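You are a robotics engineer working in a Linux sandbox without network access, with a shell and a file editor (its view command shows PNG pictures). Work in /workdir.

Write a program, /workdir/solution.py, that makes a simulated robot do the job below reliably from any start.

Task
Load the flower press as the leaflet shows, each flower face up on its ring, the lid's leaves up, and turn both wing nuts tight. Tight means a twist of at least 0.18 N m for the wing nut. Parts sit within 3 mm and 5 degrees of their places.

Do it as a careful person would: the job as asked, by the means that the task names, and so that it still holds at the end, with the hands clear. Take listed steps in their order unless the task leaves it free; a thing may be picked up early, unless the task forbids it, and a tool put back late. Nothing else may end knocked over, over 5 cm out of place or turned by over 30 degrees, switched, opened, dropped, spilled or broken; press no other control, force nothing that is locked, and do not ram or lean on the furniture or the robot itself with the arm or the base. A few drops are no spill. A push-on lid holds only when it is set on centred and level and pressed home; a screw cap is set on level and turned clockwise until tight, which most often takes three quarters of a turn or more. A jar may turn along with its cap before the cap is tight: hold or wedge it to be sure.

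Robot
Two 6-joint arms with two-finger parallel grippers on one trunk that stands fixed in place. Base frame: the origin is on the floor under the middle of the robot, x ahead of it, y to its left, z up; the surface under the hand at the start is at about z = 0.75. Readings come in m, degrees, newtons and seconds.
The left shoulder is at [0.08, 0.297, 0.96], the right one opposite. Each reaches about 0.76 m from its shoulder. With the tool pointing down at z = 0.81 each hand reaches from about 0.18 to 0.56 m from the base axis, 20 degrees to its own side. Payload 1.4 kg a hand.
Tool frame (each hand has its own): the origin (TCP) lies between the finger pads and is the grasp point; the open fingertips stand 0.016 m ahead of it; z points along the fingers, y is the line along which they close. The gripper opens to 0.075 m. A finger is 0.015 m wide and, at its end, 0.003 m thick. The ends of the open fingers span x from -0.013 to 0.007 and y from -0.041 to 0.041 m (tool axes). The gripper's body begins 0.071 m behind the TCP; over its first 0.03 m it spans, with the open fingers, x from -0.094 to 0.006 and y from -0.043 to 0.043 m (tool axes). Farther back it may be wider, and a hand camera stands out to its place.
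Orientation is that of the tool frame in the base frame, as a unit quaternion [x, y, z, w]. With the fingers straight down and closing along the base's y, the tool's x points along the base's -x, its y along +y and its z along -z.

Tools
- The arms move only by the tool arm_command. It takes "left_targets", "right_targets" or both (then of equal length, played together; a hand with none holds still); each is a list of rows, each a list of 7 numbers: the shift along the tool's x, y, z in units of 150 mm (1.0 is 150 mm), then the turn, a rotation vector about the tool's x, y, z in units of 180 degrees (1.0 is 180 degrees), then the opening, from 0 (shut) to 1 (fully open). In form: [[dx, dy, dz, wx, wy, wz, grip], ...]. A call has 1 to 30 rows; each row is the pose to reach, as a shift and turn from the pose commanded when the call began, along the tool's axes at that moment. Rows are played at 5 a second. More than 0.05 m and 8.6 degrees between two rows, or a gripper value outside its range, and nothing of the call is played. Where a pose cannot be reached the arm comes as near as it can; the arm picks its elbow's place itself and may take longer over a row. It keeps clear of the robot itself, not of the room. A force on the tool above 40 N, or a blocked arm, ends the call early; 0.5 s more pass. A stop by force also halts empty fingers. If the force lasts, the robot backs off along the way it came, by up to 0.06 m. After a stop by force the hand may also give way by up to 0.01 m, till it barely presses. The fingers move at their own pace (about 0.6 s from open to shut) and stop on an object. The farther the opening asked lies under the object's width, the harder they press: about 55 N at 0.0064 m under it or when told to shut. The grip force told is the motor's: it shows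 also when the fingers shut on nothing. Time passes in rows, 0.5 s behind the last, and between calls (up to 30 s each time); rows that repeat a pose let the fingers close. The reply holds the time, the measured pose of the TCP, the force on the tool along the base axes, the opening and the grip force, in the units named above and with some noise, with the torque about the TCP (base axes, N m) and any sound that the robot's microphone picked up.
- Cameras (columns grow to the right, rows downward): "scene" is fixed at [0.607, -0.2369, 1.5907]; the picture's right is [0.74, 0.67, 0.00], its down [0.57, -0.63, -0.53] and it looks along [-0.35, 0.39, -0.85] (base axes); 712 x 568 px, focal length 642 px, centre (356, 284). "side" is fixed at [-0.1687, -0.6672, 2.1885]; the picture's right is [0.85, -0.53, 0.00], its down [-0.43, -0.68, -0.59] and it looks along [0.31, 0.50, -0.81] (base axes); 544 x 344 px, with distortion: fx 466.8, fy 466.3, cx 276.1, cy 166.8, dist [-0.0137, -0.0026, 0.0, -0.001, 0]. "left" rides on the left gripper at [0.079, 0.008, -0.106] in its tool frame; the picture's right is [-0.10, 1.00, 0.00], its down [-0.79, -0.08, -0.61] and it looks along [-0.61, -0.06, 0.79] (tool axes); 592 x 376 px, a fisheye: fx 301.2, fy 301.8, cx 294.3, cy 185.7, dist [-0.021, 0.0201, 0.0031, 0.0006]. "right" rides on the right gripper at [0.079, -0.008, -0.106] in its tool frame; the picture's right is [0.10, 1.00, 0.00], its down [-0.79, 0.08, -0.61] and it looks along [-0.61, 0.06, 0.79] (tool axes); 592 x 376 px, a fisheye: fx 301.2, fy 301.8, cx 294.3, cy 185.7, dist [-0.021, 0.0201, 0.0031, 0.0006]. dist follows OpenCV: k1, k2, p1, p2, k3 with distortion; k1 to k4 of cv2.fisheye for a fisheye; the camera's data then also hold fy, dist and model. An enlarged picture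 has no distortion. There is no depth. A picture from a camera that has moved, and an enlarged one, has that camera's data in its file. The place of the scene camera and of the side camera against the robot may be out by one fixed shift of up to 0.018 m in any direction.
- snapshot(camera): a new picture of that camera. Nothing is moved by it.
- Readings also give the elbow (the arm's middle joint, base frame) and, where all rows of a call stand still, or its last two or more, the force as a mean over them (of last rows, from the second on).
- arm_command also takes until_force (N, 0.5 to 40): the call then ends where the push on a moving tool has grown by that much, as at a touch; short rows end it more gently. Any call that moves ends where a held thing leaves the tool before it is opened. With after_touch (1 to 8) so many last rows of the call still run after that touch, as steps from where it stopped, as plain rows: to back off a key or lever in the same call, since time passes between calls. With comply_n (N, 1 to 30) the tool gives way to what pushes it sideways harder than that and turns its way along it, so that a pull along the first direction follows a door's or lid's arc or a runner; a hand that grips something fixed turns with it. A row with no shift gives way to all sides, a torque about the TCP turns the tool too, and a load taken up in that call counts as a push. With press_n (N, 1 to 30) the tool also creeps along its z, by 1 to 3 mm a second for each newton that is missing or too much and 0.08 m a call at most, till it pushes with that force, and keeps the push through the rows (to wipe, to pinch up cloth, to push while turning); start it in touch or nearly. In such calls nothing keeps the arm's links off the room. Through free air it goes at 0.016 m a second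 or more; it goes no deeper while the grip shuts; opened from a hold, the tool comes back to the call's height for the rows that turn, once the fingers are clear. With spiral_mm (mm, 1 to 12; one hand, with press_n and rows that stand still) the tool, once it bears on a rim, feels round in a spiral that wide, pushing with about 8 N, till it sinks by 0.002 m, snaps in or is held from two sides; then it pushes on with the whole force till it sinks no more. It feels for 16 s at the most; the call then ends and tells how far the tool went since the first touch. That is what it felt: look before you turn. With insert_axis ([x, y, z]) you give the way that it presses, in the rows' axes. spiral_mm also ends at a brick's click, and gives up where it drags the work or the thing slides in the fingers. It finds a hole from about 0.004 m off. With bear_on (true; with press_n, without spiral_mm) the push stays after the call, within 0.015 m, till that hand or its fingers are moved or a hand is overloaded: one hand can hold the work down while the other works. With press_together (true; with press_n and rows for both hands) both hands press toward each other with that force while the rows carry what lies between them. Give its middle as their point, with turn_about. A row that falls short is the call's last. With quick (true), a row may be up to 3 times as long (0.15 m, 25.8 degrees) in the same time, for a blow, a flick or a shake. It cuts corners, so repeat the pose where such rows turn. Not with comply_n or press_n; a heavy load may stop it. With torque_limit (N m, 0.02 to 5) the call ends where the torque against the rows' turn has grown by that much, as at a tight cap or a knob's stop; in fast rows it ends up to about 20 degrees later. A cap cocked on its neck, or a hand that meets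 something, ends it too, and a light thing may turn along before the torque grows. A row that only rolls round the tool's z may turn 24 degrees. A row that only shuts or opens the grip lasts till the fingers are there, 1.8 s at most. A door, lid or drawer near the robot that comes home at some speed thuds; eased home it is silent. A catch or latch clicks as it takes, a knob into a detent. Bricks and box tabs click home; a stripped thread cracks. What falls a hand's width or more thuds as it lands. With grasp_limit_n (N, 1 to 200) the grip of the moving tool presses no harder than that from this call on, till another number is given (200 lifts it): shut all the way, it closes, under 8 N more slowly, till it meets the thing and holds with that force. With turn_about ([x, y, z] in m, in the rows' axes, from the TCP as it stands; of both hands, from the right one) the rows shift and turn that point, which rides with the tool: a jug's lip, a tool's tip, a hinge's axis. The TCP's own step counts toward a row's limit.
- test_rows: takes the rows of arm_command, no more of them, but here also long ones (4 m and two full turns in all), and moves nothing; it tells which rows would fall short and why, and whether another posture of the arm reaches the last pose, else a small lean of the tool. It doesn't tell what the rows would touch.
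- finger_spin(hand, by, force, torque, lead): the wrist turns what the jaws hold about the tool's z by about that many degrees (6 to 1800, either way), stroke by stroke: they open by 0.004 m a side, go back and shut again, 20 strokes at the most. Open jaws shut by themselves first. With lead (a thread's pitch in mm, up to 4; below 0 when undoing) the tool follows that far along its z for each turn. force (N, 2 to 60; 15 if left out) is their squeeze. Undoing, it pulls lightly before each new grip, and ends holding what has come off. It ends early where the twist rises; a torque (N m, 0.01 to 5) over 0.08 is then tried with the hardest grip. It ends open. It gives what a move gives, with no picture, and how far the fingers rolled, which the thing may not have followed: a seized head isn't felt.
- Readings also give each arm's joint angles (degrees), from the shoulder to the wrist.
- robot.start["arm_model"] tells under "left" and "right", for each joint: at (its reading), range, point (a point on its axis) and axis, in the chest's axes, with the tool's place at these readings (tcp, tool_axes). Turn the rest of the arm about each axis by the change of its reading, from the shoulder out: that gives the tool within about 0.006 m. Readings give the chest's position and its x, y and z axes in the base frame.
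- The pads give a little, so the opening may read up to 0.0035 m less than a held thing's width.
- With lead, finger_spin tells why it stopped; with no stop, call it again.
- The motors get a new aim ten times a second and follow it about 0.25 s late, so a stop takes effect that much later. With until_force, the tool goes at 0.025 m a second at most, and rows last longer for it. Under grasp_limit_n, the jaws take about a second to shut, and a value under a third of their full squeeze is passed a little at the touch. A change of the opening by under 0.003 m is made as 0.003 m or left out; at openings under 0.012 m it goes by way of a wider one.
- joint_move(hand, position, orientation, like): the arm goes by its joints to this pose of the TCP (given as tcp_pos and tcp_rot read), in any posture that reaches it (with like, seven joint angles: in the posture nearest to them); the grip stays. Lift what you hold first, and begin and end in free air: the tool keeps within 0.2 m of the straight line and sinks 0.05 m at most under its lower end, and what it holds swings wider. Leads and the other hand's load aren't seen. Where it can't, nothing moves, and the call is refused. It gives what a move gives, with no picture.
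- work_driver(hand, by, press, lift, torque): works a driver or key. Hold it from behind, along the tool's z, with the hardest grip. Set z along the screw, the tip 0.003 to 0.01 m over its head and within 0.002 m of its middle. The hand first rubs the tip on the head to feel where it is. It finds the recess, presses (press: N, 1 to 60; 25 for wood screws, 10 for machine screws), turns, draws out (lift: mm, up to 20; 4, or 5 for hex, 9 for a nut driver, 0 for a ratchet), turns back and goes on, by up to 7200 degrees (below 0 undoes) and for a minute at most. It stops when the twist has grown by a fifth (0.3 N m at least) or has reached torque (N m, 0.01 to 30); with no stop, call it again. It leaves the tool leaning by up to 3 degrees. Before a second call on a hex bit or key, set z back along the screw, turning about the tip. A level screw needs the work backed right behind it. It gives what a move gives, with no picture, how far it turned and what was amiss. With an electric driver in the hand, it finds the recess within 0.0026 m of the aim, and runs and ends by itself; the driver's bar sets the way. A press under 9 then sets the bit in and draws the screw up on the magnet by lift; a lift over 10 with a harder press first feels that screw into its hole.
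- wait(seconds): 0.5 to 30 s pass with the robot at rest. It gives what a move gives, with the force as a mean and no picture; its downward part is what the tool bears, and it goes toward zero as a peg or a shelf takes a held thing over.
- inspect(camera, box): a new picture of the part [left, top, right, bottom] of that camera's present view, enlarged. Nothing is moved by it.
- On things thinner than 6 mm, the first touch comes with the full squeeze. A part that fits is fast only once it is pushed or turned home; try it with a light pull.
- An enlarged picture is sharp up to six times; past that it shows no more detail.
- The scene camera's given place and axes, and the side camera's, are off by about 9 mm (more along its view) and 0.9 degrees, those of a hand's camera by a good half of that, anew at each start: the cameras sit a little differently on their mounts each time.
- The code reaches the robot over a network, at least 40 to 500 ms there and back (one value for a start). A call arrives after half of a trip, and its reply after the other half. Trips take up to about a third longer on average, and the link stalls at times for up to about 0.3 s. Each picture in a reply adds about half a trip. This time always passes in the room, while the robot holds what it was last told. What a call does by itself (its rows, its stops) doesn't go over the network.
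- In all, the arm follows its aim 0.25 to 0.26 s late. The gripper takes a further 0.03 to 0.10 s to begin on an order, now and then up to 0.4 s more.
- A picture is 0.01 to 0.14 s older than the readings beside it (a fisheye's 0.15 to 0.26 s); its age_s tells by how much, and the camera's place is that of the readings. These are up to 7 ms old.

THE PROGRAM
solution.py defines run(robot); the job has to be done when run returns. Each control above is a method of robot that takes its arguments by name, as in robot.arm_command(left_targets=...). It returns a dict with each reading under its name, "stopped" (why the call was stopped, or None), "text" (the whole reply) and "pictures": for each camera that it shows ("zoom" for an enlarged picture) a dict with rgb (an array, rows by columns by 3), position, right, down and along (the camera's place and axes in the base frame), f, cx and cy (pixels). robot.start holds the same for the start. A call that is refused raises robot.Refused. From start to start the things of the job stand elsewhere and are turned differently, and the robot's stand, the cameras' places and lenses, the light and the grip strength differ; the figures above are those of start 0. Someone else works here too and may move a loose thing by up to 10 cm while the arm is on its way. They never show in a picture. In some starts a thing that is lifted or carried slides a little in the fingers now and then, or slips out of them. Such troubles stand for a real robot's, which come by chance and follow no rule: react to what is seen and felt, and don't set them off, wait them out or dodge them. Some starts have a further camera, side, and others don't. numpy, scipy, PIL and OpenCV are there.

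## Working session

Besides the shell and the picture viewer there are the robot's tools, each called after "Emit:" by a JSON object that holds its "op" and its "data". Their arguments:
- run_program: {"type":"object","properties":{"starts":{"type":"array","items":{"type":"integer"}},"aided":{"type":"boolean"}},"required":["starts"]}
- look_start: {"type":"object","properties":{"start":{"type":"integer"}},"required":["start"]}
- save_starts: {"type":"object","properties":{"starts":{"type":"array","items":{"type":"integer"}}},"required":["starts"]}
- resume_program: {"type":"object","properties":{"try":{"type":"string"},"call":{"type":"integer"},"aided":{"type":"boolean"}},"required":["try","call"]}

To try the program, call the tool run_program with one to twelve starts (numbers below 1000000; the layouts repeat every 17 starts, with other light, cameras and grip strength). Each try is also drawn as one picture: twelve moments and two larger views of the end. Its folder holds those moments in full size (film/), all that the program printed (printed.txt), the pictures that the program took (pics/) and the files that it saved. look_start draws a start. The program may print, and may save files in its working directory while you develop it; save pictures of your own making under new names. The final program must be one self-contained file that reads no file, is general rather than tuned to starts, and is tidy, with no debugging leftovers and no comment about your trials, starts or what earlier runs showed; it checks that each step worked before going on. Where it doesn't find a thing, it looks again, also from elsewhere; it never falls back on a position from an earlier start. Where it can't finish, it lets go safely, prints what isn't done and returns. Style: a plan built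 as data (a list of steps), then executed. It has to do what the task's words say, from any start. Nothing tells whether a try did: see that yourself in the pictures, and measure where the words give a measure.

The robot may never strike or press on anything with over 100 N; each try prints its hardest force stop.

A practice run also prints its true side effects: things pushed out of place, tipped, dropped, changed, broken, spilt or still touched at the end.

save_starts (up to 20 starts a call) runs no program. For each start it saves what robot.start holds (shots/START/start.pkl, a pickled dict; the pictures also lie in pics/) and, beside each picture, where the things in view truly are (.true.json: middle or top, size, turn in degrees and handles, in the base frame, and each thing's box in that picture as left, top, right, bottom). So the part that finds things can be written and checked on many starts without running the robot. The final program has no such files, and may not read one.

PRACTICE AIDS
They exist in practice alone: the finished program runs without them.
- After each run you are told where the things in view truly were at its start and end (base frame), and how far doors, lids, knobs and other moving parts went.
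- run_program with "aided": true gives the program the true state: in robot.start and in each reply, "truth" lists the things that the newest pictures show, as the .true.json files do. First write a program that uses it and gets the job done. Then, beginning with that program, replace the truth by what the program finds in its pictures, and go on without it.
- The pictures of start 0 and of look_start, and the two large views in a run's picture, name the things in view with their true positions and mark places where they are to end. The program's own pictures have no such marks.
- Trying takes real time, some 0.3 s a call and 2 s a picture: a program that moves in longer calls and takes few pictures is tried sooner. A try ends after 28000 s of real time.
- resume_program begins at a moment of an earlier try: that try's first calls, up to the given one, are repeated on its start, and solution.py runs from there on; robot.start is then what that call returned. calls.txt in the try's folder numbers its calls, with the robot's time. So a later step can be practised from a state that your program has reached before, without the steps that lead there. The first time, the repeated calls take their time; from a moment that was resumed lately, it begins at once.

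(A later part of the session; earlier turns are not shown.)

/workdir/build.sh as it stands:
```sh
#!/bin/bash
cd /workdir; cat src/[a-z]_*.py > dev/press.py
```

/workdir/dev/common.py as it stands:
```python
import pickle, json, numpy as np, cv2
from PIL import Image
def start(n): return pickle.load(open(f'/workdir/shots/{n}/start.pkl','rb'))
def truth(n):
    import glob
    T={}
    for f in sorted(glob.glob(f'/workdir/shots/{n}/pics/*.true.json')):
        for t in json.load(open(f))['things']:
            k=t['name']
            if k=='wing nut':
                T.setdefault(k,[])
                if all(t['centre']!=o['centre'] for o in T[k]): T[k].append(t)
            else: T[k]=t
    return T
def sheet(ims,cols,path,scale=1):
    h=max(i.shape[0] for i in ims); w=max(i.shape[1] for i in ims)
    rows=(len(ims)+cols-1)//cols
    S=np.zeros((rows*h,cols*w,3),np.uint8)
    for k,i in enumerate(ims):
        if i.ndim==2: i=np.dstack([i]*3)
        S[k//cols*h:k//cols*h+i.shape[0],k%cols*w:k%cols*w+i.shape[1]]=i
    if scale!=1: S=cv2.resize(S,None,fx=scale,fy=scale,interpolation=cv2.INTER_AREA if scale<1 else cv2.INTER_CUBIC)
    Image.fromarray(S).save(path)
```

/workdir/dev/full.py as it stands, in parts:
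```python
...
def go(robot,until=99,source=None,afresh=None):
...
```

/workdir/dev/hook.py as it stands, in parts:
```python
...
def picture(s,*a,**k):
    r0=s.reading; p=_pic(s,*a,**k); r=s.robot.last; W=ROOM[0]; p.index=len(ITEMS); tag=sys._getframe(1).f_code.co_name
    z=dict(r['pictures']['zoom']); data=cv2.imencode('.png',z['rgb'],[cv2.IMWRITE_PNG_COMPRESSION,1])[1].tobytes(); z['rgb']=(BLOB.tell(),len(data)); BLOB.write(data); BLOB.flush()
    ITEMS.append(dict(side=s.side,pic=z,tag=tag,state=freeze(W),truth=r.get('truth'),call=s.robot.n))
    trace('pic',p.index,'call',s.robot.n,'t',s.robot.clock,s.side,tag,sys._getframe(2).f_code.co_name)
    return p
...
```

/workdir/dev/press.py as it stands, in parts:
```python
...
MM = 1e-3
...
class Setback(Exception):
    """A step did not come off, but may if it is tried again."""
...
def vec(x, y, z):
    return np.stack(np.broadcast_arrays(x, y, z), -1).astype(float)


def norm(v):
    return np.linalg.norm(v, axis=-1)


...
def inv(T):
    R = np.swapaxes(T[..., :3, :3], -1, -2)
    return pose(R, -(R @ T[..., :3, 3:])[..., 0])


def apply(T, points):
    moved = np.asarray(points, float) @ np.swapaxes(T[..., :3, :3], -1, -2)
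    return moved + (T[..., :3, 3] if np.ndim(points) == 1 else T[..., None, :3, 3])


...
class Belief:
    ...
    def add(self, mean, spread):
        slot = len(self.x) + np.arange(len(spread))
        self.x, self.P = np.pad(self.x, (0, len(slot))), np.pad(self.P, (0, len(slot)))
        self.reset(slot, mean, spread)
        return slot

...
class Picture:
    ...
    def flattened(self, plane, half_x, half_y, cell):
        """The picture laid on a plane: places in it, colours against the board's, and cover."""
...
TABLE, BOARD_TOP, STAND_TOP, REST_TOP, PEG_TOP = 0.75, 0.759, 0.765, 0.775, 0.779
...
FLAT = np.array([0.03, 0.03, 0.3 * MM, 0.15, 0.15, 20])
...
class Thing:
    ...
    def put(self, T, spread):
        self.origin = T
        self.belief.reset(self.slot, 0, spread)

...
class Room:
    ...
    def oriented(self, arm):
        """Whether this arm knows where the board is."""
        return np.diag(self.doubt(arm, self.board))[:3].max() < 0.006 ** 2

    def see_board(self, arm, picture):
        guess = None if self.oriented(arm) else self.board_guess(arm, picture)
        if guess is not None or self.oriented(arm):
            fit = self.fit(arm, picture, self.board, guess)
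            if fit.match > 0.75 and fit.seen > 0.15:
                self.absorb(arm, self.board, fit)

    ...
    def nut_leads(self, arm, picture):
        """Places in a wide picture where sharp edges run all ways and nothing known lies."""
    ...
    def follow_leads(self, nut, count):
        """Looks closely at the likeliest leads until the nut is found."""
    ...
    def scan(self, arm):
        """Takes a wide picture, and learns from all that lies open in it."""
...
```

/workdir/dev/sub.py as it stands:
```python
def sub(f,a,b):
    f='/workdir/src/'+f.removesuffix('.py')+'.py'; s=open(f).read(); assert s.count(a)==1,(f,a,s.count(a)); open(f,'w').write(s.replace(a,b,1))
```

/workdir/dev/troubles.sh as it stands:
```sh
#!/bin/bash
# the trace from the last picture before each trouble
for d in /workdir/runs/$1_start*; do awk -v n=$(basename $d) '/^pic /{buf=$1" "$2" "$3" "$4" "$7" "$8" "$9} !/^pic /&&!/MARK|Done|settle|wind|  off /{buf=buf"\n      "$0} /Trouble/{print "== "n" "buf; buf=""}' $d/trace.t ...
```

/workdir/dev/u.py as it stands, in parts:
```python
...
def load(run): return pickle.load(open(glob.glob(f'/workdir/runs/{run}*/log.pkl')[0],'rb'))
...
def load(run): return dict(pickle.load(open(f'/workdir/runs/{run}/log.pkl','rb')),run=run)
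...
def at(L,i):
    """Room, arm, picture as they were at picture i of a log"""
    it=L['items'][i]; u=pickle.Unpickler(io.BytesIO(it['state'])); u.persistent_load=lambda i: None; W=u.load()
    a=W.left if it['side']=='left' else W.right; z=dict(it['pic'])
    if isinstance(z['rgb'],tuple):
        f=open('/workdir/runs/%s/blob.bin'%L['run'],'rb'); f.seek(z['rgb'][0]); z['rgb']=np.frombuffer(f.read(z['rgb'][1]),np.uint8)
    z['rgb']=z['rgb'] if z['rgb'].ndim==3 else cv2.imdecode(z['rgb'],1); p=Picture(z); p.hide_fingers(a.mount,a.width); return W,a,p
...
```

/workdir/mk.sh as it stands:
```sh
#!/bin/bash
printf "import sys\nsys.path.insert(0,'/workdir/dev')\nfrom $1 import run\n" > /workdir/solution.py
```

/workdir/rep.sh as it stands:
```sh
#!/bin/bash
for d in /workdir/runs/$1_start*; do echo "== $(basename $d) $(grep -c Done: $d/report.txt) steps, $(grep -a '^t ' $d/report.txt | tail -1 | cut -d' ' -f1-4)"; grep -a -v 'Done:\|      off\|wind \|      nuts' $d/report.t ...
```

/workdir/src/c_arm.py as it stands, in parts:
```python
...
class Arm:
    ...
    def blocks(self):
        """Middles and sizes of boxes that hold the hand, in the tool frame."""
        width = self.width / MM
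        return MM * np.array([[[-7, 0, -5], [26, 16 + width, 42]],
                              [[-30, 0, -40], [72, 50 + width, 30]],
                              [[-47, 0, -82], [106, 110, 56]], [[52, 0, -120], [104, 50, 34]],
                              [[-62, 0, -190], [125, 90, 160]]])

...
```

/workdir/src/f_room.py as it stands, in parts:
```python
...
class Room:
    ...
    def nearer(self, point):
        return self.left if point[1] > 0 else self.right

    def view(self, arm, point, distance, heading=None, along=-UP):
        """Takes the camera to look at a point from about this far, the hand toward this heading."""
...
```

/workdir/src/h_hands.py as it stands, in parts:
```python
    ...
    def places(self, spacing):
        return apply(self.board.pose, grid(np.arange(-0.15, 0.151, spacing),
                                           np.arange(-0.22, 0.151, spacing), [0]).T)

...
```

```bash
cd /workdir && python - <<'E'
import sys; sys.path.insert(0,'dev')
from sub import sub
sub('g_sight','''        places, colours, covered = picture.flattened(to_camera @ level, 0.225, 0.42, MM)
        covered = ndimage.binary_erosion(covered & (places[..., 0] < 0.205), iterations=3)
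''','''        places, colours, covered = picture.flattened(to_camera @ level, 0.28, 0.47, MM)
        on_leaflet = (places[..., 0] > 0.205) & (abs(places[..., 1] + 0.03) < 0.29)
        on_table = apply(level, places)[..., 0] > 0.16
        covered = ndimage.binary_erosion(covered & on_table & ~on_leaflet, iterations=3)
''')
E
./build.sh; cd dev; cat > t47.py <<'E'
from u import *
import hook,sys
for spec in sys.argv[1:]:
    run,rng=spec.split(':'); L=load(run.replace('_','_start')); a0,a1=map(int,rng.split('-')); leads=[]
    for i in range(a0,min(a1,len(L['items']))):
        it=L['items'][i]
        if it['tag']!='scan': continue
        W,a,p=at(L,i)
        W2=at(L,i+1)[0]; a2=W2.left if a is W.left else W2.right
        if not W.oriented(a): W.see_board(a,p)
        if not W.oriented(a): continue
        for t,t2 in zip(W.things,W2.things):
            if t2.known and not t.known and not isinstance(t,Nut): t.put(t2.pose,FLAT)
        nuts=[x['centre'] for x in L['items'][a0]['truth']+(it['truth'] or []) if 'nut' in x['name']]
        for s,pt in W.nut_leads(a,p):
            d=min([norm((pt-n)[:2]) for n in nuts],default=1); out=(abs(apply(inv(W.board.pose),pt))[:2]-W.board.size[:2]/2).max()
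            leads.append((round(float(s),2),i,'NUT' if d<.025 else '',int(out*1000)))
    print(spec,len(leads),' '.join('%.2f%s(%d)'%(s,n,o) for s,i,n,o in sorted(leads,reverse=True)[:16]))
E
python t47.py 036_83:67-90 036_83:0-8 036_80:0-8 036_81:0-8 036_82:0-8 036_69:0-8 036_70:0-8 036_72:0-8 036_73:0-8; rm -f trace.txt blob.bin
```

```text
036_83:67-90 18 0.75(75) 0.67(25) 0.65NUT(96) 0.56(53) 0.45(18) 0.45(11) 0.38(15) 0.38(35) 0.37(17) 0.37(10) 0.36(-6) 0.35(15) 0.33(0) 0.33(40) 0.32(41) 0.31(-1)
036_83:0-8 27 0.66NUT(-163) 0.65NUT(-156) 0.65(21) 0.61NUT(-155) 0.59NUT(-157) 0.57(15) 0.55NUT(-155) 0.54(28) 0.51(-140) 0.49(13) 0.45(79) 0.44(15) 0.44(19) 0.44(19) 0.42(92) 0.41NUT(6)
036_80:0-8 25 0.69NUT(11) 0.67NUT(8) 0.62(44) 0.57NUT(8) 0.53NUT(13) 0.53(42) 0.51NUT(12) 0.48(24) 0.46(38) 0.44(25) 0.44(33) 0.43NUT(5) 0.41NUT(10) 0.36(71) 0.36(-5) 0.36(-94)
036_81:0-8 32 0.74(76) 0.73(79) 0.71(79) 0.69(103) 0.67(90) 0.59(9) 0.59(102) 0.56NUT(25) 0.56NUT(-69) 0.55NUT(-81) 0.55NUT(31) 0.54(108) 0.53(108) 0.53(-131) 0.41(31) 0.40(26)
036_82:0-8 28 0.83(91) 0.76NUT(-27) 0.74(105) 0.72(77) 0.71(81) 0.66(46) 0.64NUT(-117) 0.63NUT(-24) 0.63NUT(-121) 0.63NUT(-117) 0.62(95) 0.61NUT(-18) 0.57(23) 0.54NUT(-27) 0.48(52) 0.42NUT(-117)
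036_69:0-8 36 0.73(62) 0.73(59) 0.72(59) 0.70(62) 0.66NUT(-164) 0.66NUT(-49) 0.66(83) 0.65(85) 0.64NUT(-42) 0.64NUT(-55) 0.64(83) 0.62NUT(-169) 0.62(88) 0.59NUT(-168) 0.58NUT(-161) 0.55(23)
036_70:0-8 46 0.76(96) 0.71(88) 0.70NUT(-146) 0.68NUT(14) 0.66(83) 0.65(84) 0.65(88) 0.63NUT(-148) 0.60NUT(-149) 0.59NUT(6) 0.58NUT(-150) 0.55(96) 0.54NUT(-148) 0.53NUT(18) 0.52(48) 0.52(26)
036_72:0-8 36 0.84(90) 0.72(83) 0.72(78) 0.70(75) 0.69(15) 0.67(63) 0.64(-165) 0.62NUT(-96) 0.60(-168) 0.57NUT(-97) 0.55NUT(-90) 0.53NUT(-34) 0.53(37) 0.47(24) 0.44(84) 0.40(54)
036_73:0-8 23 0.67(94) 0.62(95) 0.60NUT(-46) 0.60(-168) 0.60(-151) 0.57NUT(-145) 0.56NUT(-45) 0.54NUT(-144) 0.52NUT(-145) 0.50(-150) 0.49(9) 0.47(35) 0.47(-167) 0.44(11) 0.43(14) 0.41NUT(-145)
```

```bash
cd /workdir && python - <<'E'
import sys; sys.path.insert(0,'dev')
from sub import sub
sub('g_sight','''        """Looks closely at the likeliest leads until the nut is found."""
''','''        """Looks closely at the likeliest leads until the nut is found."""
        def promise(lead):
            score, point = lead
            outside = (abs(apply(inv(self.board.pose), point)) - self.board.size / 2)[:2].max()
            near = nut.last_seen is not None and norm(point - nut.last_seen[:3, 3]) < 0.13
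            return score + 0.4 * near - 0.3 * (outside > 0.04)

''')
sub('g_sight','''max(self.leads, key=lambda lead: lead[0])[1]''','''max(self.leads, key=promise)[1]''')
sub('g_sight','''        if thing.last_seen is not None:
            last = vec(*apply(thing.last_seen, thing.blocks()[0][0])[:2], BOARD_TOP)
            places = np.vstack([last, places[np.argsort(norm(places - last))]])
            self.leads, self.blanks = [(1, last)], []
        for heading in (-50, 30):
            for place in places:
                if isinstance(thing, Nut):
                    self.follow_leads(thing, 3)
                if thing.known:
                    return
                arm = self.nearer(place)
                with contextlib.suppress(Setback):
                    self.view(arm, place, 0.25, heading * arm.sign)
                    self.scan(arm)
        if not thing.known:
            raise Setback(f"the {thing.name} is nowhere to be seen")
''','''        rounds = [places]
        if thing.last_seen is not None:
            last = vec(*apply(thing.last_seen, thing.blocks()[0][0])[:2], BOARD_TOP)
            rounds = [[last], places[np.argsort(norm(places - last))]]
            self.leads, self.blanks = [(1, last)], []
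        for places, heading in itertools.product(rounds, (-50, 30)):
            for place in places:
                if isinstance(thing, Nut):
                    self.follow_leads(thing, 3)
                if thing.known:
                    return
                arm = self.nearer(place)
                with contextlib.suppress(Setback):
                    self.view(arm, place, 0.25, heading * arm.sign)
                    self.scan(arm)
        if not thing.known:
            raise Setback(f"the {thing.name} is nowhere to be seen")
''')
E
./build.sh; cat > dev/p42.py <<'E'
from full import go
def run(robot): go(robot,12)
E
./mk.sh p42
```

```text
(no output)
```

Emit:
{"op": "run_program", "data": {"starts": [73,80,83,84,85,86], "aided": true}}

```text
start 73: the program ran to its end; ended at 479 s after 240 calls; force stops 0; side effects: none; picture: runs/038_start73/film.png
truly, at the start (base frame, m): press base middle [0.547, 0.033, 0.784], turned -22.0 degrees; white blotting pad middle [0.359, 0.367, 0.777], turned -88.0 degrees; green blotting pad middle [0.454, 0.369, 0.777], turned -88.0 degrees; press lid middle [0.549, 0.372, 0.781], turned -88.0 degrees; pink cosmos middle [0.559, -0.133, 0.781], turned -88.0 degrees; yellow daisy middle [0.409, -0.137, 0.781], turned -88.0 degrees; purple aster middle [0.484, -0.135, 0.781], turned -88.0 degrees; wing nut middle [0.479, 0.231, 0.764], turned 78.0 degrees; wing nut middle [0.332, 0.161, 0.764], turned 60.0 degrees; blue project board middle [0.456, 0.134, 0.754], turned -88.0 degrees; slatted rest middle [0.454, 0.369, 0.767], turned -88.0 degrees; drying stand middle [0.484, -0.135, 0.769], turned -88.0 degrees
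truly, at the end (base frame, m): press base middle [0.337, 0.011, 0.784], turned -90.0 degrees; white blotting pad middle [0.338, 0.01, 0.777], turned -89.0 degrees; green blotting pad middle [0.337, 0.011, 0.786], turned -89.0 degrees; press lid middle [0.337, 0.011, 0.795], turned -89.0 degrees; pink cosmos middle [0.338, 0.055, 0.782], turned -88.0 degrees; yellow daisy middle [0.338, 0.01, 0.782], turned -89.0 degrees; purple aster middle [0.338, -0.033, 0.782], turned -90.0 degrees; wing nut middle [0.459, 0.215, 0.769], turned 71.0 degrees; wing nut middle [0.507, -0.001, 0.769], turned 54.0 degrees; blue project board middle [0.456, 0.134, 0.754], turned -88.0 degrees; drying stand middle [0.484, -0.135, 0.769], turned -88.0 degrees; slatted rest middle [0.454, 0.369, 0.767], turned -88.0 degrees; flower press leaflet middle [0.765, 0.05, 0.883], turned -90.0 degrees; statice sprig middle [0.591, 0.549, 0.793], turned 180.0 degrees; small cotton boll middle [0.587, 0.559, 0.788], turned 180.0 degrees; seed head middle [0.606, 0.546, 0.794], turned 180.0 degrees
steps 12 cpu 83

start 80: the program ran to its end; ended at 540 s after 262 calls; force stops 0; side effects: none; picture: runs/038_start80/film.png
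truly, at the start (base frame, m): press base middle [0.393, 0.052, 0.784], turned -2.0 degrees; white blotting pad middle [0.301, 0.309, 0.777], turned -86.0 degrees; green blotting pad middle [0.396, 0.317, 0.777], turned -86.0 degrees; press lid middle [0.49, 0.324, 0.781], turned -86.0 degrees; pink cosmos middle [0.524, -0.18, 0.781], turned -86.0 degrees; yellow daisy middle [0.374, -0.192, 0.781], turned -86.0 degrees; purple aster middle [0.449, -0.186, 0.781], turned -86.0 degrees; wing nut middle [0.234, 0.014, 0.76], turned -42.0 degrees; wing nut middle [0.595, 0.005, 0.757], turned -7.0 degrees; blue project board middle [0.408, 0.082, 0.754], turned -86.0 degrees; slatted rest middle [0.396, 0.317, 0.767], turned -86.0 degrees; drying stand middle [0.449, -0.186, 0.769], turned -86.0 degrees; flower press leaflet middle [0.715, 0.0, 0.883], turned -90.0 degrees
truly, at the end (base frame, m): press base middle [0.354, -0.002, 0.784], turned -90.0 degrees; white blotting pad middle [0.354, -0.002, 0.777], turned -90.0 degrees; green blotting pad middle [0.353, -0.003, 0.786], turned -90.0 degrees; press lid middle [0.353, -0.002, 0.795], turned -90.0 degrees; pink cosmos middle [0.353, 0.042, 0.782], turned -90.0 degrees; yellow daisy middle [0.354, -0.003, 0.782], turned -90.0 degrees; purple aster middle [0.355, -0.046, 0.782], turned -89.0 degrees; wing nut middle [0.357, 0.159, 0.769], turned -67.0 degrees; wing nut middle [0.527, -0.066, 0.769], turned 41.0 degrees; blue project board middle [0.408, 0.082, 0.754], turned -86.0 degrees; drying stand middle [0.449, -0.186, 0.769], turned -86.0 degrees; flower press leaflet middle [0.715, 0.0, 0.883], turned -90.0 degrees; slatted rest middle [0.396, 0.317, 0.767], turned -86.0 degrees; statice sprig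 middle [0.541, 0.499, 0.793], turned 180.0 degrees; small cotton boll middle [0.537, 0.509, 0.788], turned 180.0 degrees; seed head middle [0.556, 0.496, 0.794], turned 180.0 degrees
steps 12 cpu 68

start 83: the program ran to its end; ended at 641 s after 335 calls; force stops 0; side effects: none; picture: runs/038_start83/film.png
truly, at the start (base frame, m): press base middle [0.547, 0.121, 0.784], turned -50.0 degrees; white blotting pad middle [0.342, 0.338, 0.777], turned -86.0 degrees; green blotting pad middle [0.437, 0.345, 0.777], turned -86.0 degrees; press lid middle [0.532, 0.352, 0.781], turned -86.0 degrees; pink cosmos middle [0.565, -0.152, 0.781], turned -86.0 degrees; yellow daisy middle [0.415, -0.163, 0.781], turned -86.0 degrees; purple aster middle [0.49, -0.157, 0.781], turned -86.0 degrees; wing nut middle [0.593, -0.239, 0.759], turned 13.0 degrees; wing nut middle [0.438, 0.079, 0.764], turned 32.0 degrees; blue project board middle [0.45, 0.11, 0.754], turned -86.0 degrees; slatted rest middle [0.437, 0.345, 0.767], turned -86.0 degrees; drying stand middle [0.49, -0.157, 0.769], turned -86.0 degrees
truly, at the end (base frame, m): press base middle [0.338, 0.001, 0.784], turned -89.0 degrees; white blotting pad middle [0.338, 0.002, 0.777], turned -89.0 degrees; green blotting pad middle [0.338, 0.001, 0.786], turned -89.0 degrees; press lid middle [0.337, 0.002, 0.795], turned -89.0 degrees; pink cosmos middle [0.337, 0.046, 0.782], turned -90.0 degrees; yellow daisy middle [0.339, 0.003, 0.782], turned -90.0 degrees; purple aster middle [0.339, -0.041, 0.782], turned -88.0 degrees; wing nut middle [0.453, -0.057, 0.769], turned -158.0 degrees; wing nut middle [0.44, 0.052, 0.769], turned 61.0 degrees; blue project board middle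 [0.45, 0.11, 0.754], turned -86.0 degrees; drying stand middle [0.49, -0.157, 0.769], turned -86.0 degrees; slatted rest middle [0.437, 0.345, 0.767], turned -86.0 degrees; flower press leaflet middle [0.765, 0.05, 0.883], turned -90.0 degrees; statice sprig middle [0.591, 0.549, 0.793], turned 180.0 degrees; small cotton boll middle [0.587, 0.559, 0.788], turned 180.0 degrees; seed head middle [0.606, 0.546, 0.794], turned 180.0 degrees
steps 12 cpu 104

start 84: the program ran to its end; ended at 409 s after 209 calls; force stops 0; side effects: none; picture: runs/038_start84/film.png
truly, at the start (base frame, m): press base middle [0.43, -0.089, 0.784], turned -176.0 degrees; white blotting pad middle [0.236, 0.286, 0.777], turned -84.0 degrees; green blotting pad middle [0.33, 0.295, 0.777], turned -84.0 degrees; press lid middle [0.425, 0.305, 0.781], turned -84.0 degrees; pink cosmos middle [0.469, -0.198, 0.781], turned -84.0 degrees; yellow daisy middle [0.32, -0.213, 0.781], turned -84.0 degrees; purple aster middle [0.394, -0.206, 0.781], turned -84.0 degrees; wing nut middle [0.484, 0.093, 0.764], turned -91.0 degrees; wing nut middle [0.223, -0.074, 0.764], turned -96.0 degrees; drying stand middle [0.394, -0.206, 0.769], turned -84.0 degrees; blue project board middle [0.348, 0.061, 0.754], turned -84.0 degrees; slatted rest middle [0.33, 0.295, 0.767], turned -84.0 degrees; flower press leaflet middle [0.665, 0.0, 0.883], turned -90.0 degrees
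truly, at the end (base frame, m): press base middle [0.358, 0.04, 0.784], turned -89.0 degrees; white blotting pad middle [0.358, 0.04, 0.777], turned -89.0 degrees; green blotting pad middle [0.357, 0.04, 0.786], turned -89.0 degrees; press lid middle [0.357, 0.04, 0.795], turned -89.0 degrees; pink cosmos middle [0.357, 0.084, 0.782], turned -91.0 degrees; yellow daisy middle [0.358, 0.04, 0.782], turned -90.0 degrees; purple aster middle [0.358, -0.003, 0.782], turned -90.0 degrees; wing nut middle [0.462, 0.038, 0.769], turned -22.0 degrees; wing nut middle [0.257, -0.114, 0.769], turned -159.0 degrees; blue project board middle [0.348, 0.061, 0.754], turned -84.0 degrees; drying stand middle [0.394, -0.206, 0.769], turned -84.0 degrees; slatted rest middle [0.33, 0.295, 0.767], turned -84.0 degrees; statice sprig middle [0.491, 0.499, 0.793], turned 180.0 degrees; small cotton boll middle [0.487, 0.509, 0.788], turned 180.0 degrees; seed head middle [0.506, 0.496, 0.794], turned 180.0 degrees; bunny tail middle [0.504, 0.523, 0.799], turned 180.0 degrees
steps 12 cpu 68

start 85: the program ran to its end; ended at 461 s after 255 calls; force stops 0; side effects: none; picture: runs/038_start85/film.png
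truly, at the start (base frame, m): press base middle [0.292, 0.161, 0.784], turned 164.0 degrees; white blotting pad middle [0.286, 0.373, 0.777], turned -91.0 degrees; green blotting pad middle [0.381, 0.372, 0.777], turned -91.0 degrees; press lid middle [0.476, 0.37, 0.781], turned -91.0 degrees; pink cosmos middle [0.463, -0.135, 0.781], turned -91.0 degrees; yellow daisy middle [0.313, -0.132, 0.781], turned -91.0 degrees; purple aster middle [0.388, -0.134, 0.781], turned -91.0 degrees; wing nut middle [0.466, 0.047, 0.764], turned 68.0 degrees; wing nut middle [0.496, 0.192, 0.764], turned -67.0 degrees; drying stand middle [0.388, -0.134, 0.769], turned -91.0 degrees; blue project board middle [0.372, 0.137, 0.754], turned -91.0 degrees; slatted rest middle [0.381, 0.372, 0.767], turned -91.0 degrees; flower press leaflet middle [0.665, 0.1, 0.883], turned -90.0 degrees
truly, at the end (base frame, m): press base middle [0.289, 0.029, 0.784], turned 100.0 degrees; white blotting pad middle [0.29, 0.03, 0.777], turned -80.0 degrees; green blotting pad middle [0.29, 0.03, 0.786], turned -80.0 degrees; press lid middle [0.289, 0.03, 0.795], turned -80.0 degrees; pink cosmos middle [0.298, -0.013, 0.782], turned -79.0 degrees; yellow daisy middle [0.289, 0.029, 0.782], turned -79.0 degrees; purple aster middle [0.281, 0.072, 0.782], turned -82.0 degrees; wing nut middle [0.455, 0.0, 0.769], turned 38.0 degrees; wing nut middle [0.445, 0.159, 0.769], turned -33.0 degrees; drying stand middle [0.388, -0.134, 0.769], turned -91.0 degrees; blue project board middle [0.372, 0.137, 0.754], turned -91.0 degrees; flower press leaflet middle [0.665, 0.1, 0.883], turned -90.0 degrees; slatted rest middle [0.381, 0.372, 0.767], turned -91.0 degrees; statice sprig middle [0.491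, 0.599, 0.793], turned 180.0 degrees; small cotton boll middle [0.487, 0.609, 0.788], turned 180.0 degrees; seed head middle [0.507, 0.596, 0.794], turned 180.0 degrees
steps 12 cpu 63

start 86: the program ran to its end; ended at 412 s after 227 calls; force stops 0; side effects: none; picture: runs/038_start86/film.png
truly, at the start (base frame, m): press base middle [0.45, -0.007, 0.784], turned -128.0 degrees; white blotting pad middle [0.391, 0.196, 0.777], turned -90.0 degrees; green blotting pad middle [0.486, 0.196, 0.777], turned -90.0 degrees; press lid middle [0.581, 0.195, 0.781], turned -90.0 degrees; pink cosmos middle [0.572, -0.31, 0.781], turned -90.0 degrees; yellow daisy middle [0.422, -0.309, 0.781], turned -90.0 degrees; purple aster middle [0.497, -0.309, 0.781], turned -90.0 degrees; wing nut middle [0.601, 0.022, 0.764], turned -103.0 degrees; wing nut middle [0.48, -0.185, 0.764], turned 135.0 degrees; drying stand middle [0.497, -0.309, 0.769], turned -90.0 degrees; blue project board middle [0.479, -0.039, 0.754], turned -90.0 degrees; statice sprig middle [0.591, 0.449, 0.793], turned 180.0 degrees; small cotton boll middle [0.587, 0.459, 0.788], turned 180.0 degrees; bunny tail middle [0.604, 0.473, 0.799], turned 180.0 degrees; seed head middle [0.606, 0.446, 0.794], turned 180.0 degrees; cotton boll middle [0.598, 0.487, 0.791], turned 180.0 degrees
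truly, at the end (base frame, m): press base middle [0.362, -0.03, 0.784], turned -91.0 degrees; white blotting pad middle [0.361, -0.03, 0.777], turned -91.0 degrees; green blotting pad middle [0.361, -0.03, 0.786], turned -91.0 degrees; press lid middle [0.361, -0.029, 0.795], turned -91.0 degrees; pink cosmos middle [0.363, 0.014, 0.782], turned -91.0 degrees; yellow daisy middle [0.361, -0.03, 0.782], turned -92.0 degrees; purple aster middle [0.361, -0.073, 0.782], turned -94.0 degrees; wing nut middle [0.529, 0.053, 0.769], turned 134.0 degrees; wing nut middle [0.47, -0.185, 0.769], turned -170.0 degrees; blue project board middle [0.479, -0.039, 0.754], turned -90.0 degrees; drying stand middle [0.497, -0.31, 0.769], turned -90.0 degrees; flower press leaflet middle [0.765, -0.05, 0.883], turned -90.0 degrees; slatted rest middle [0.486, 0.196, 0.767], turned -90.0 degrees; statice sprig middle [0.591, 0.449, 0.793], turned 180.0 degrees; small cotton boll middle [0.587, 0.459, 0.788], turned 180.0 degrees; seed head middle [0.606, 0.446, 0.794], turned 180.0 degrees
steps 12 cpu 59
```

```bash
cd /workdir; ./rep.sh 038 170 | grep -v "tips [4-9][0-9]\.\|tips 1[0-9][0-9]"; dev/troubles.sh 038; grep -c SHORT runs/038*/trace.txt
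```

```text
== 038_start73 12 steps, t 479 c 240
      ring pink r seen [ 0.8 -3.9] true [ 1.1 -2. ] seat vs base [1.  1.2 0.3] tips 3.4 view [ 0.23 -0.76]
      ring pink r seen [-0.8 -0.5] true [-0.9  1. ] seat vs base [1.7 2.  0.4] tips 4.0 view [ 0.23 -0.75]
      ring yell r seen [ 0.5 -0. ] true [0. 1.] seat vs base [0.2 0.  0.5] tips 2.5 view [ 0.31 -0.47]
      ring purp r seen [ 0.4 -0.4] true [-0.1  0. ] seat vs base [ 0.6  0.8 -0.1] tips 4.8 view [ 0.55 -0.12]
      TRUE pink [-44.   1.  -2.] t0 yellow [ 1.  1. -2.] t0 purple [45.  0. -2.] t0 white blot [ 1.  0. -7.] t0 | yaw -90.0 -90
t 400 c 204 Trouble (stand the right wing nut up): the fingers do not get down round the wing nut. [12 min]
== 038_start80 12 steps, t 539 c 262
      ring pink r seen [ 1.2 -0.1] true [ 1.1 -1. ] seat vs base [ 0.2 -0.   0.6] tips 4.9 view [0.5  0.14]
      ring pink r seen [ 0.3 -1.9] true [ 0.1 -2. ] seat vs base [0.5 1.2 0.6] tips 2.0 view [0.51 0.13]
      ring pink r seen [-0.  -0.5] true [ 0.1 -1. ] seat vs base [1.2 2.2 0.8] tips 4.6 view [0.5  0.14]
      ring yell r seen [-1.1 -1.6] true [ 0. -2.] seat vs base [ 1.3  1.  -0. ] tips 6.1 view [-0.46 -0.28]
      ring yell r seen [0.4 0.2] true [0. 1.] seat vs base [0.5 0.1 0.2] tips 3.1 view [-0.46 -0.27]
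      ring purp r seen [-1.1 -2.2] true [-2.1 -1. ] seat vs base [1.2 1.6 0.1] tips 1.3 view [ 0.39 -0.39]
      ring purp r seen [0.5 0.2] true [-0.1  1. ] seat vs base [0.3 0.2 0.1] tips 4.6 view [ 0.39 -0.37]
      TRUE pink [-44.  -1.  -2.] t0 yellow [ 1.  0. -2.] t0 purple [44.  1. -2.] t0 white blot [ 0.  0. -7.] t0 | yaw -90.0 -90
== 038_start83 12 steps, t 640 c 335
      ring pink r seen [ 0.4 -1.2] true [ 0.1 -1. ] seat vs base [-0.3  0.4  0.2] tips 3.2 view [ 0.21 -0.75]
      ring pink r seen [-1.5 -1.8] true [-1.9 -1. ] seat vs base [1.  1.8 0.7] tips 2.6 view [ 0.21 -0.75]
      ring pink r seen [0.8 0.9] true [1.1 1. ] seat vs base [0.9 1.5 0.2] tips 5.4 view [ 0.22 -0.73]
      ring pink r seen [0.8 1.7] true [1.1 2. ] seat vs base [-0.6  0.4  0.2] tips 4.0 view [ 0.22 -0.73]
      ring pink r seen [-0.3  0.8] true [0.1 1. ] seat vs base [-0.8  0.4  0.3] tips 2.6 view [ 0.21 -0.75]
      ring yell r seen [ 0.1 -1.4] true [ 0. -1.] seat vs base [0.2 1.  0.1] tips 4.5 view [ 0.29 -0.47]
      ring yell r seen [-0.3  0.8] true [0. 1.] seat vs base [-0.6  0.4  0.3] tips 2.8 view [ 0.29 -0.46]
      ring purp r seen [ 1.4 -1.8] true [ 0.9 -1. ] seat vs base [-0.4  1.  -0.3] tips 4.0 view [ 0.39 -0.38]
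      ring purp r seen [-1.2 -0. ] true [-2.1  1. ] seat vs base [ 0.1  1.1 -0.2] tips 2.3 view [ 0.39 -0.37]
      ring purp r seen [-1.  -0.4] true [-2.1  1. ] seat vs base [ 0.7  2.  -0.1] tips 3.9 view [ 0.39 -0.38]
t 376 c 194 Trouble (check all three flowers): a flower has strayed from its ring. [11 min]
      ring pink l seen [0.4 1.1] true [0.1 0. ] seat vs base [-0.6 -0.9 -0.7] tips 2.3 view [-0.32  0.41]
      ring pink l seen [-0.1  1.2] true [0.1 0. ] seat vs base [-0.2 -0.9 -0.6] tips 4.4 view [-0.31  0.41]
      ring pink l seen [-0.8  1.1] true [0.1 0. ] seat vs base [ 0.4 -1.6 -0.2] tips 4.4 view [-0.32  0.41]
      ring pink l seen [-0.4  0.3] true [ 0.1 -1. ] seat vs base [ 0.4 -1.4 -0.3] tips 2.8 view [-0.32  0.4 ]
      TRUE pink [-44.   0.  -2.] t0 yellow [-1.  2. -2.] t0 purple [42.  1. -2.] t0 white blot [ 0.  1. -7.] t0 | yaw -90.0 -89
== 038_start84 12 steps, t 409 c 209
      ring pink r seen [-0.7 -0. ] true [0.1 0.8] seat vs base [-0.3 -0.7  0.7] tips 3.7 view [-0.27 -0.49]
      ring yell r seen [ 0.8 -0.5] true [-0.  0.] seat vs base [0.5 0.8 0.6] tips 1.6 view [ 0.29 -0.49]
      ring purp r seen [ 1.2 -0.8] true [-0.1 -0.8] seat vs base [-0.1  0.2  0.6] tips 0.9 view [ 0.4  -0.41]
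      ring purp r seen [0.3 0. ] true [-1.1  0.2] seat vs base [-0.1  0.3  0.1] tips 4.7 view [ 0.39 -0.39]
      TRUE pink [-44.    0.8  -2. ] t0 yellow [-0.  0. -2.] t0 purple [43.   0.2 -2. ] t0 white blot [-0.  0. -7.] t0 | yaw -89.0 -90
== 038_start85 12 steps, t 461 c 255
      ring pink r seen [-0.2  1.5] true [0.5 0.6] seat vs base [ 0.2 -0.7  0.4] tips 4.4 view [-0.41  0.36]
      ring pink r seen [ 0.3 -0.4] true [ 1.2 -1.6] seat vs base [ 0.5 -0.7  0.2] tips 3.0 view [-0.42  0.35]
      ring yell l seen [ 0.7 -1.6] true [ 0.8 -1.2] seat vs base [-0.4  0.5 -0.7] tips 1.7 view [ 0.07 -0.55]
      ring yell l seen [1.2 0.6] true [1.2 0.8] seat vs base [-0.6  0.9 -0.6] tips 5.2 view [ 0.07 -0.54]
      ring yell l seen [-0.3 -0. ] true [0. 0.] seat vs base [-1.   1.5 -0.6] tips 3.9 view [ 0.06 -0.54]
      ring purp r seen [0.6 1.7] true [-0.2  1.4] seat vs base [-1.6 -1.8 -0.4] tips 5.1 view [0.46 0.31]
      ring purp r seen [-1.9 -0.4] true [-2.7 -1.2] seat vs base [-0.5 -0.9 -0.1] tips 3.3 view [0.46 0.31]
      ring purp r seen [0.  1.1] true [-0.2  1.4] seat vs base [-0.3 -1.3 -0.1] tips 3.4 view [0.46 0.32]
      TRUE pink [-42.9  -1.6  -2. ] t0 yellow [ 0.  0. -2.] t0 purple [43.7  0.4 -2. ] t0 white blot [-0.2 -1.  -7. ] t0 | yaw 100.0 100
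== 038_start86 12 steps, t 411 c 227
      ring pink r seen [ 0.9 -5.1] true [ 1.2 -3.7] seat vs base [0.7 0.7 0.6] tips 6.2 view [ 0.28 -0.74]
      ring pink r seen [0.7 0.6] true [0.1 1.2] seat vs base [-0.2  0.1  0.5] tips 4.3 view [ 0.28 -0.73]
      ring yell r seen [-0.4 -0.4] true [0. 0.] seat vs base [0.7 0.4 0.1] tips 2.2 view [-0.45 -0.35]
      ring purp r seen [ 1.4 -0.6] true [-0.1 -0.2] seat vs base [-0.   0.6  0.2] tips 5.3 view [ 0.56 -0.07]
      ring purp r seen [ 0.2 -0.4] true [-1.1 -0.2] seat vs base [-0.1  0.8  0.3] tips 3.5 view [ 0.56 -0.08]
      TRUE pink [-44.    1.2  -2. ] t0 yellow [ 0. -1. -2.] t0 purple [43.  -0.2 -2. ] t0 white blot [ 0.  0. -7.] t0 | yaw -91.0 -91
== 038_start73 pic 52 call 194 left confirm take
         nut score 0.69 match 0.79 seen 1.00 [-0.87 -0.46 -0.18 -0.3  -0.14 -0.4 ]
         surprise 0.3 
      t 400 c 204 Trouble (stand the right wing nut up): the fingers do not get down round the wing nut. [12 min]
== 038_start83 pic 47 call 194 right see_on_ring ring
            ring purp r seen [-1.6  0.1] true [-2.1  1. ] seat vs base [0.7 0.9 0.2] tips 46.3 view [-0.06  0.  ]
      t 376 c 194 Trouble (check all three flowers): a flower has strayed from its ring. [11 min]
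runs/038_start73/trace.txt:0
runs/038_start80/trace.txt:0
runs/038_start83/trace.txt:0
runs/038_start84/trace.txt:0
runs/038_start85/trace.txt:0
runs/038_start86/trace.txt:0
```

```bash
cd /workdir && cat build.sh && python - <<'E'
import sys; sys.path.insert(0,'dev')
from sub import sub
sub('a_geometry','''        self.surprise = r @ weight @ r
        if self.surprise > gate:
''','''        if r @ weight @ r > gate:
''')
E
cat > build.sh <<'E'
#!/bin/bash
cd /workdir
cat src/[a-z]_*.py > dev/final.py
sed 's/^        if r @ weight @ r > gate:/        self.surprise = r @ weight @ r\n&/' dev/final.py > dev/press.py
E
./build.sh; cat > dev/lint.py <<'E'
import ast,collections,re,builtins
src=open('/workdir/dev/final.py').read(); t=ast.parse(src); L=src.split('\n')
for i,l in enumerate(L):
    if len(l)>100 or l!=l.rstrip(): print('long',i+1,len(l),l.strip()[:60])
loads=collections.Counter(n.id for n in ast.walk(t) if isinstance(n,ast.Name) and isinstance(n.ctx,ast.Load))
attrs=collections.Counter(n.attr for n in ast.walk(t) if isinstance(n,ast.Attribute) and isinstance(n.ctx,ast.Load))
stores=set()
for n in ast.walk(t):
    if isinstance(n,(ast.FunctionDef,ast.ClassDef)):
        stores.add(n.name)
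        if not loads[n.name]+attrs[n.name] and not n.name.startswith('__'): print('unused def',n.name)
    if isinstance(n,ast.Name) and isinstance(n.ctx,ast.Store):
        stores.add(n.id)
        if not loads[n.id]+attrs[n.id] and n.id!='_': print('unused',n.id,n.lineno)
    if isinstance(n,ast.Attribute) and isinstance(n.ctx,ast.Store) and not attrs[n.attr]: print('unused attr',n.attr,n.lineno)
    if isinstance(n,ast.arg): stores.add(n.arg)
    if isinstance(n,ast.alias):
        stores.add(n.asname or n.name)
        if not loads[n.asname or n.name]: print('unused import',n.name)
    if isinstance(n,ast.ExceptHandler): stores.add(n.name)
    if isinstance(n,ast.FunctionDef):
        used={m.id for m in ast.walk(n) if isinstance(m,ast.Name) and isinstance(m.ctx,ast.Load)}
        for m in ast.walk(n):
            if isinstance(m,ast.Name) and isinstance(m.ctx,ast.Store) and m.id not in used|{'_'}: print('unused local',n.name,m.id)
        for a in n.args.args:
            if a.arg not in used|{'self'}: print('unused arg',n.name,a.arg)
for k in loads:
    if k not in stores and not hasattr(builtins,k): print('undefined',k)
for i,l in enumerate(L):
    if re.match(r'(def|class|# ---)',l) and i>2 and not L[i-1].startswith('@'):
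        j=i-1; 
        while L[j]=='': j-=1
        if not L[j].startswith('#') and i-1-j!=2: print('blank lines',i+1,i-1-j,l[:50])
print(len(L),'lines')
E
python dev/lint.py
```

```text
#!/bin/bash
cd /workdir; cat src/[a-z]_*.py > dev/press.py
long 411 101 """For each of twelve directions, how clear an edge runs acr
long 1005 101 """The cheapest candidate whose pose at every stage is in re
long 1078 102 poses[:, :3, 3] = point - (scales * distance)[:, None] * ray
long 1256 102 xx, xy, yy = (cv2.GaussianBlur(np.float32(weight * part), (0
long 1266 102 fits += [Fit(picture, nut.edges, guess, spread_of(*[0.003] *
long 1304 102 guesses = inv(arm.camera) @ pose(rz(np.array([-6, 0, 6])) @ 
long 1368 101 self.view(arm, apply(self.board.pose, (0, along * arm.sign, 
long 1447 103 room = (self.board.size / 2 - abs(apply(inv(self.board.pose)
long 1505 104 tools = plate.pose @ hand(vec(offsets * np.cos(np.radians(he
long 1541 104 best, total = room.choose(arm, [tools, shift(z=HOVER) @ tool
long 1754 102 cost = (askew / tolerance) ** 2 + (rolls / 12) ** 2 + np.max
long 2083 101 """The steps of the job: what each is to achieve, its functi
unused def run
unused local board_mask count
unused local find_mount hidden
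unused attr force 574
unused attr torque 575
unused TIPS 872
blank lines 230 1 # ------------------------------------------------
2146 lines
```

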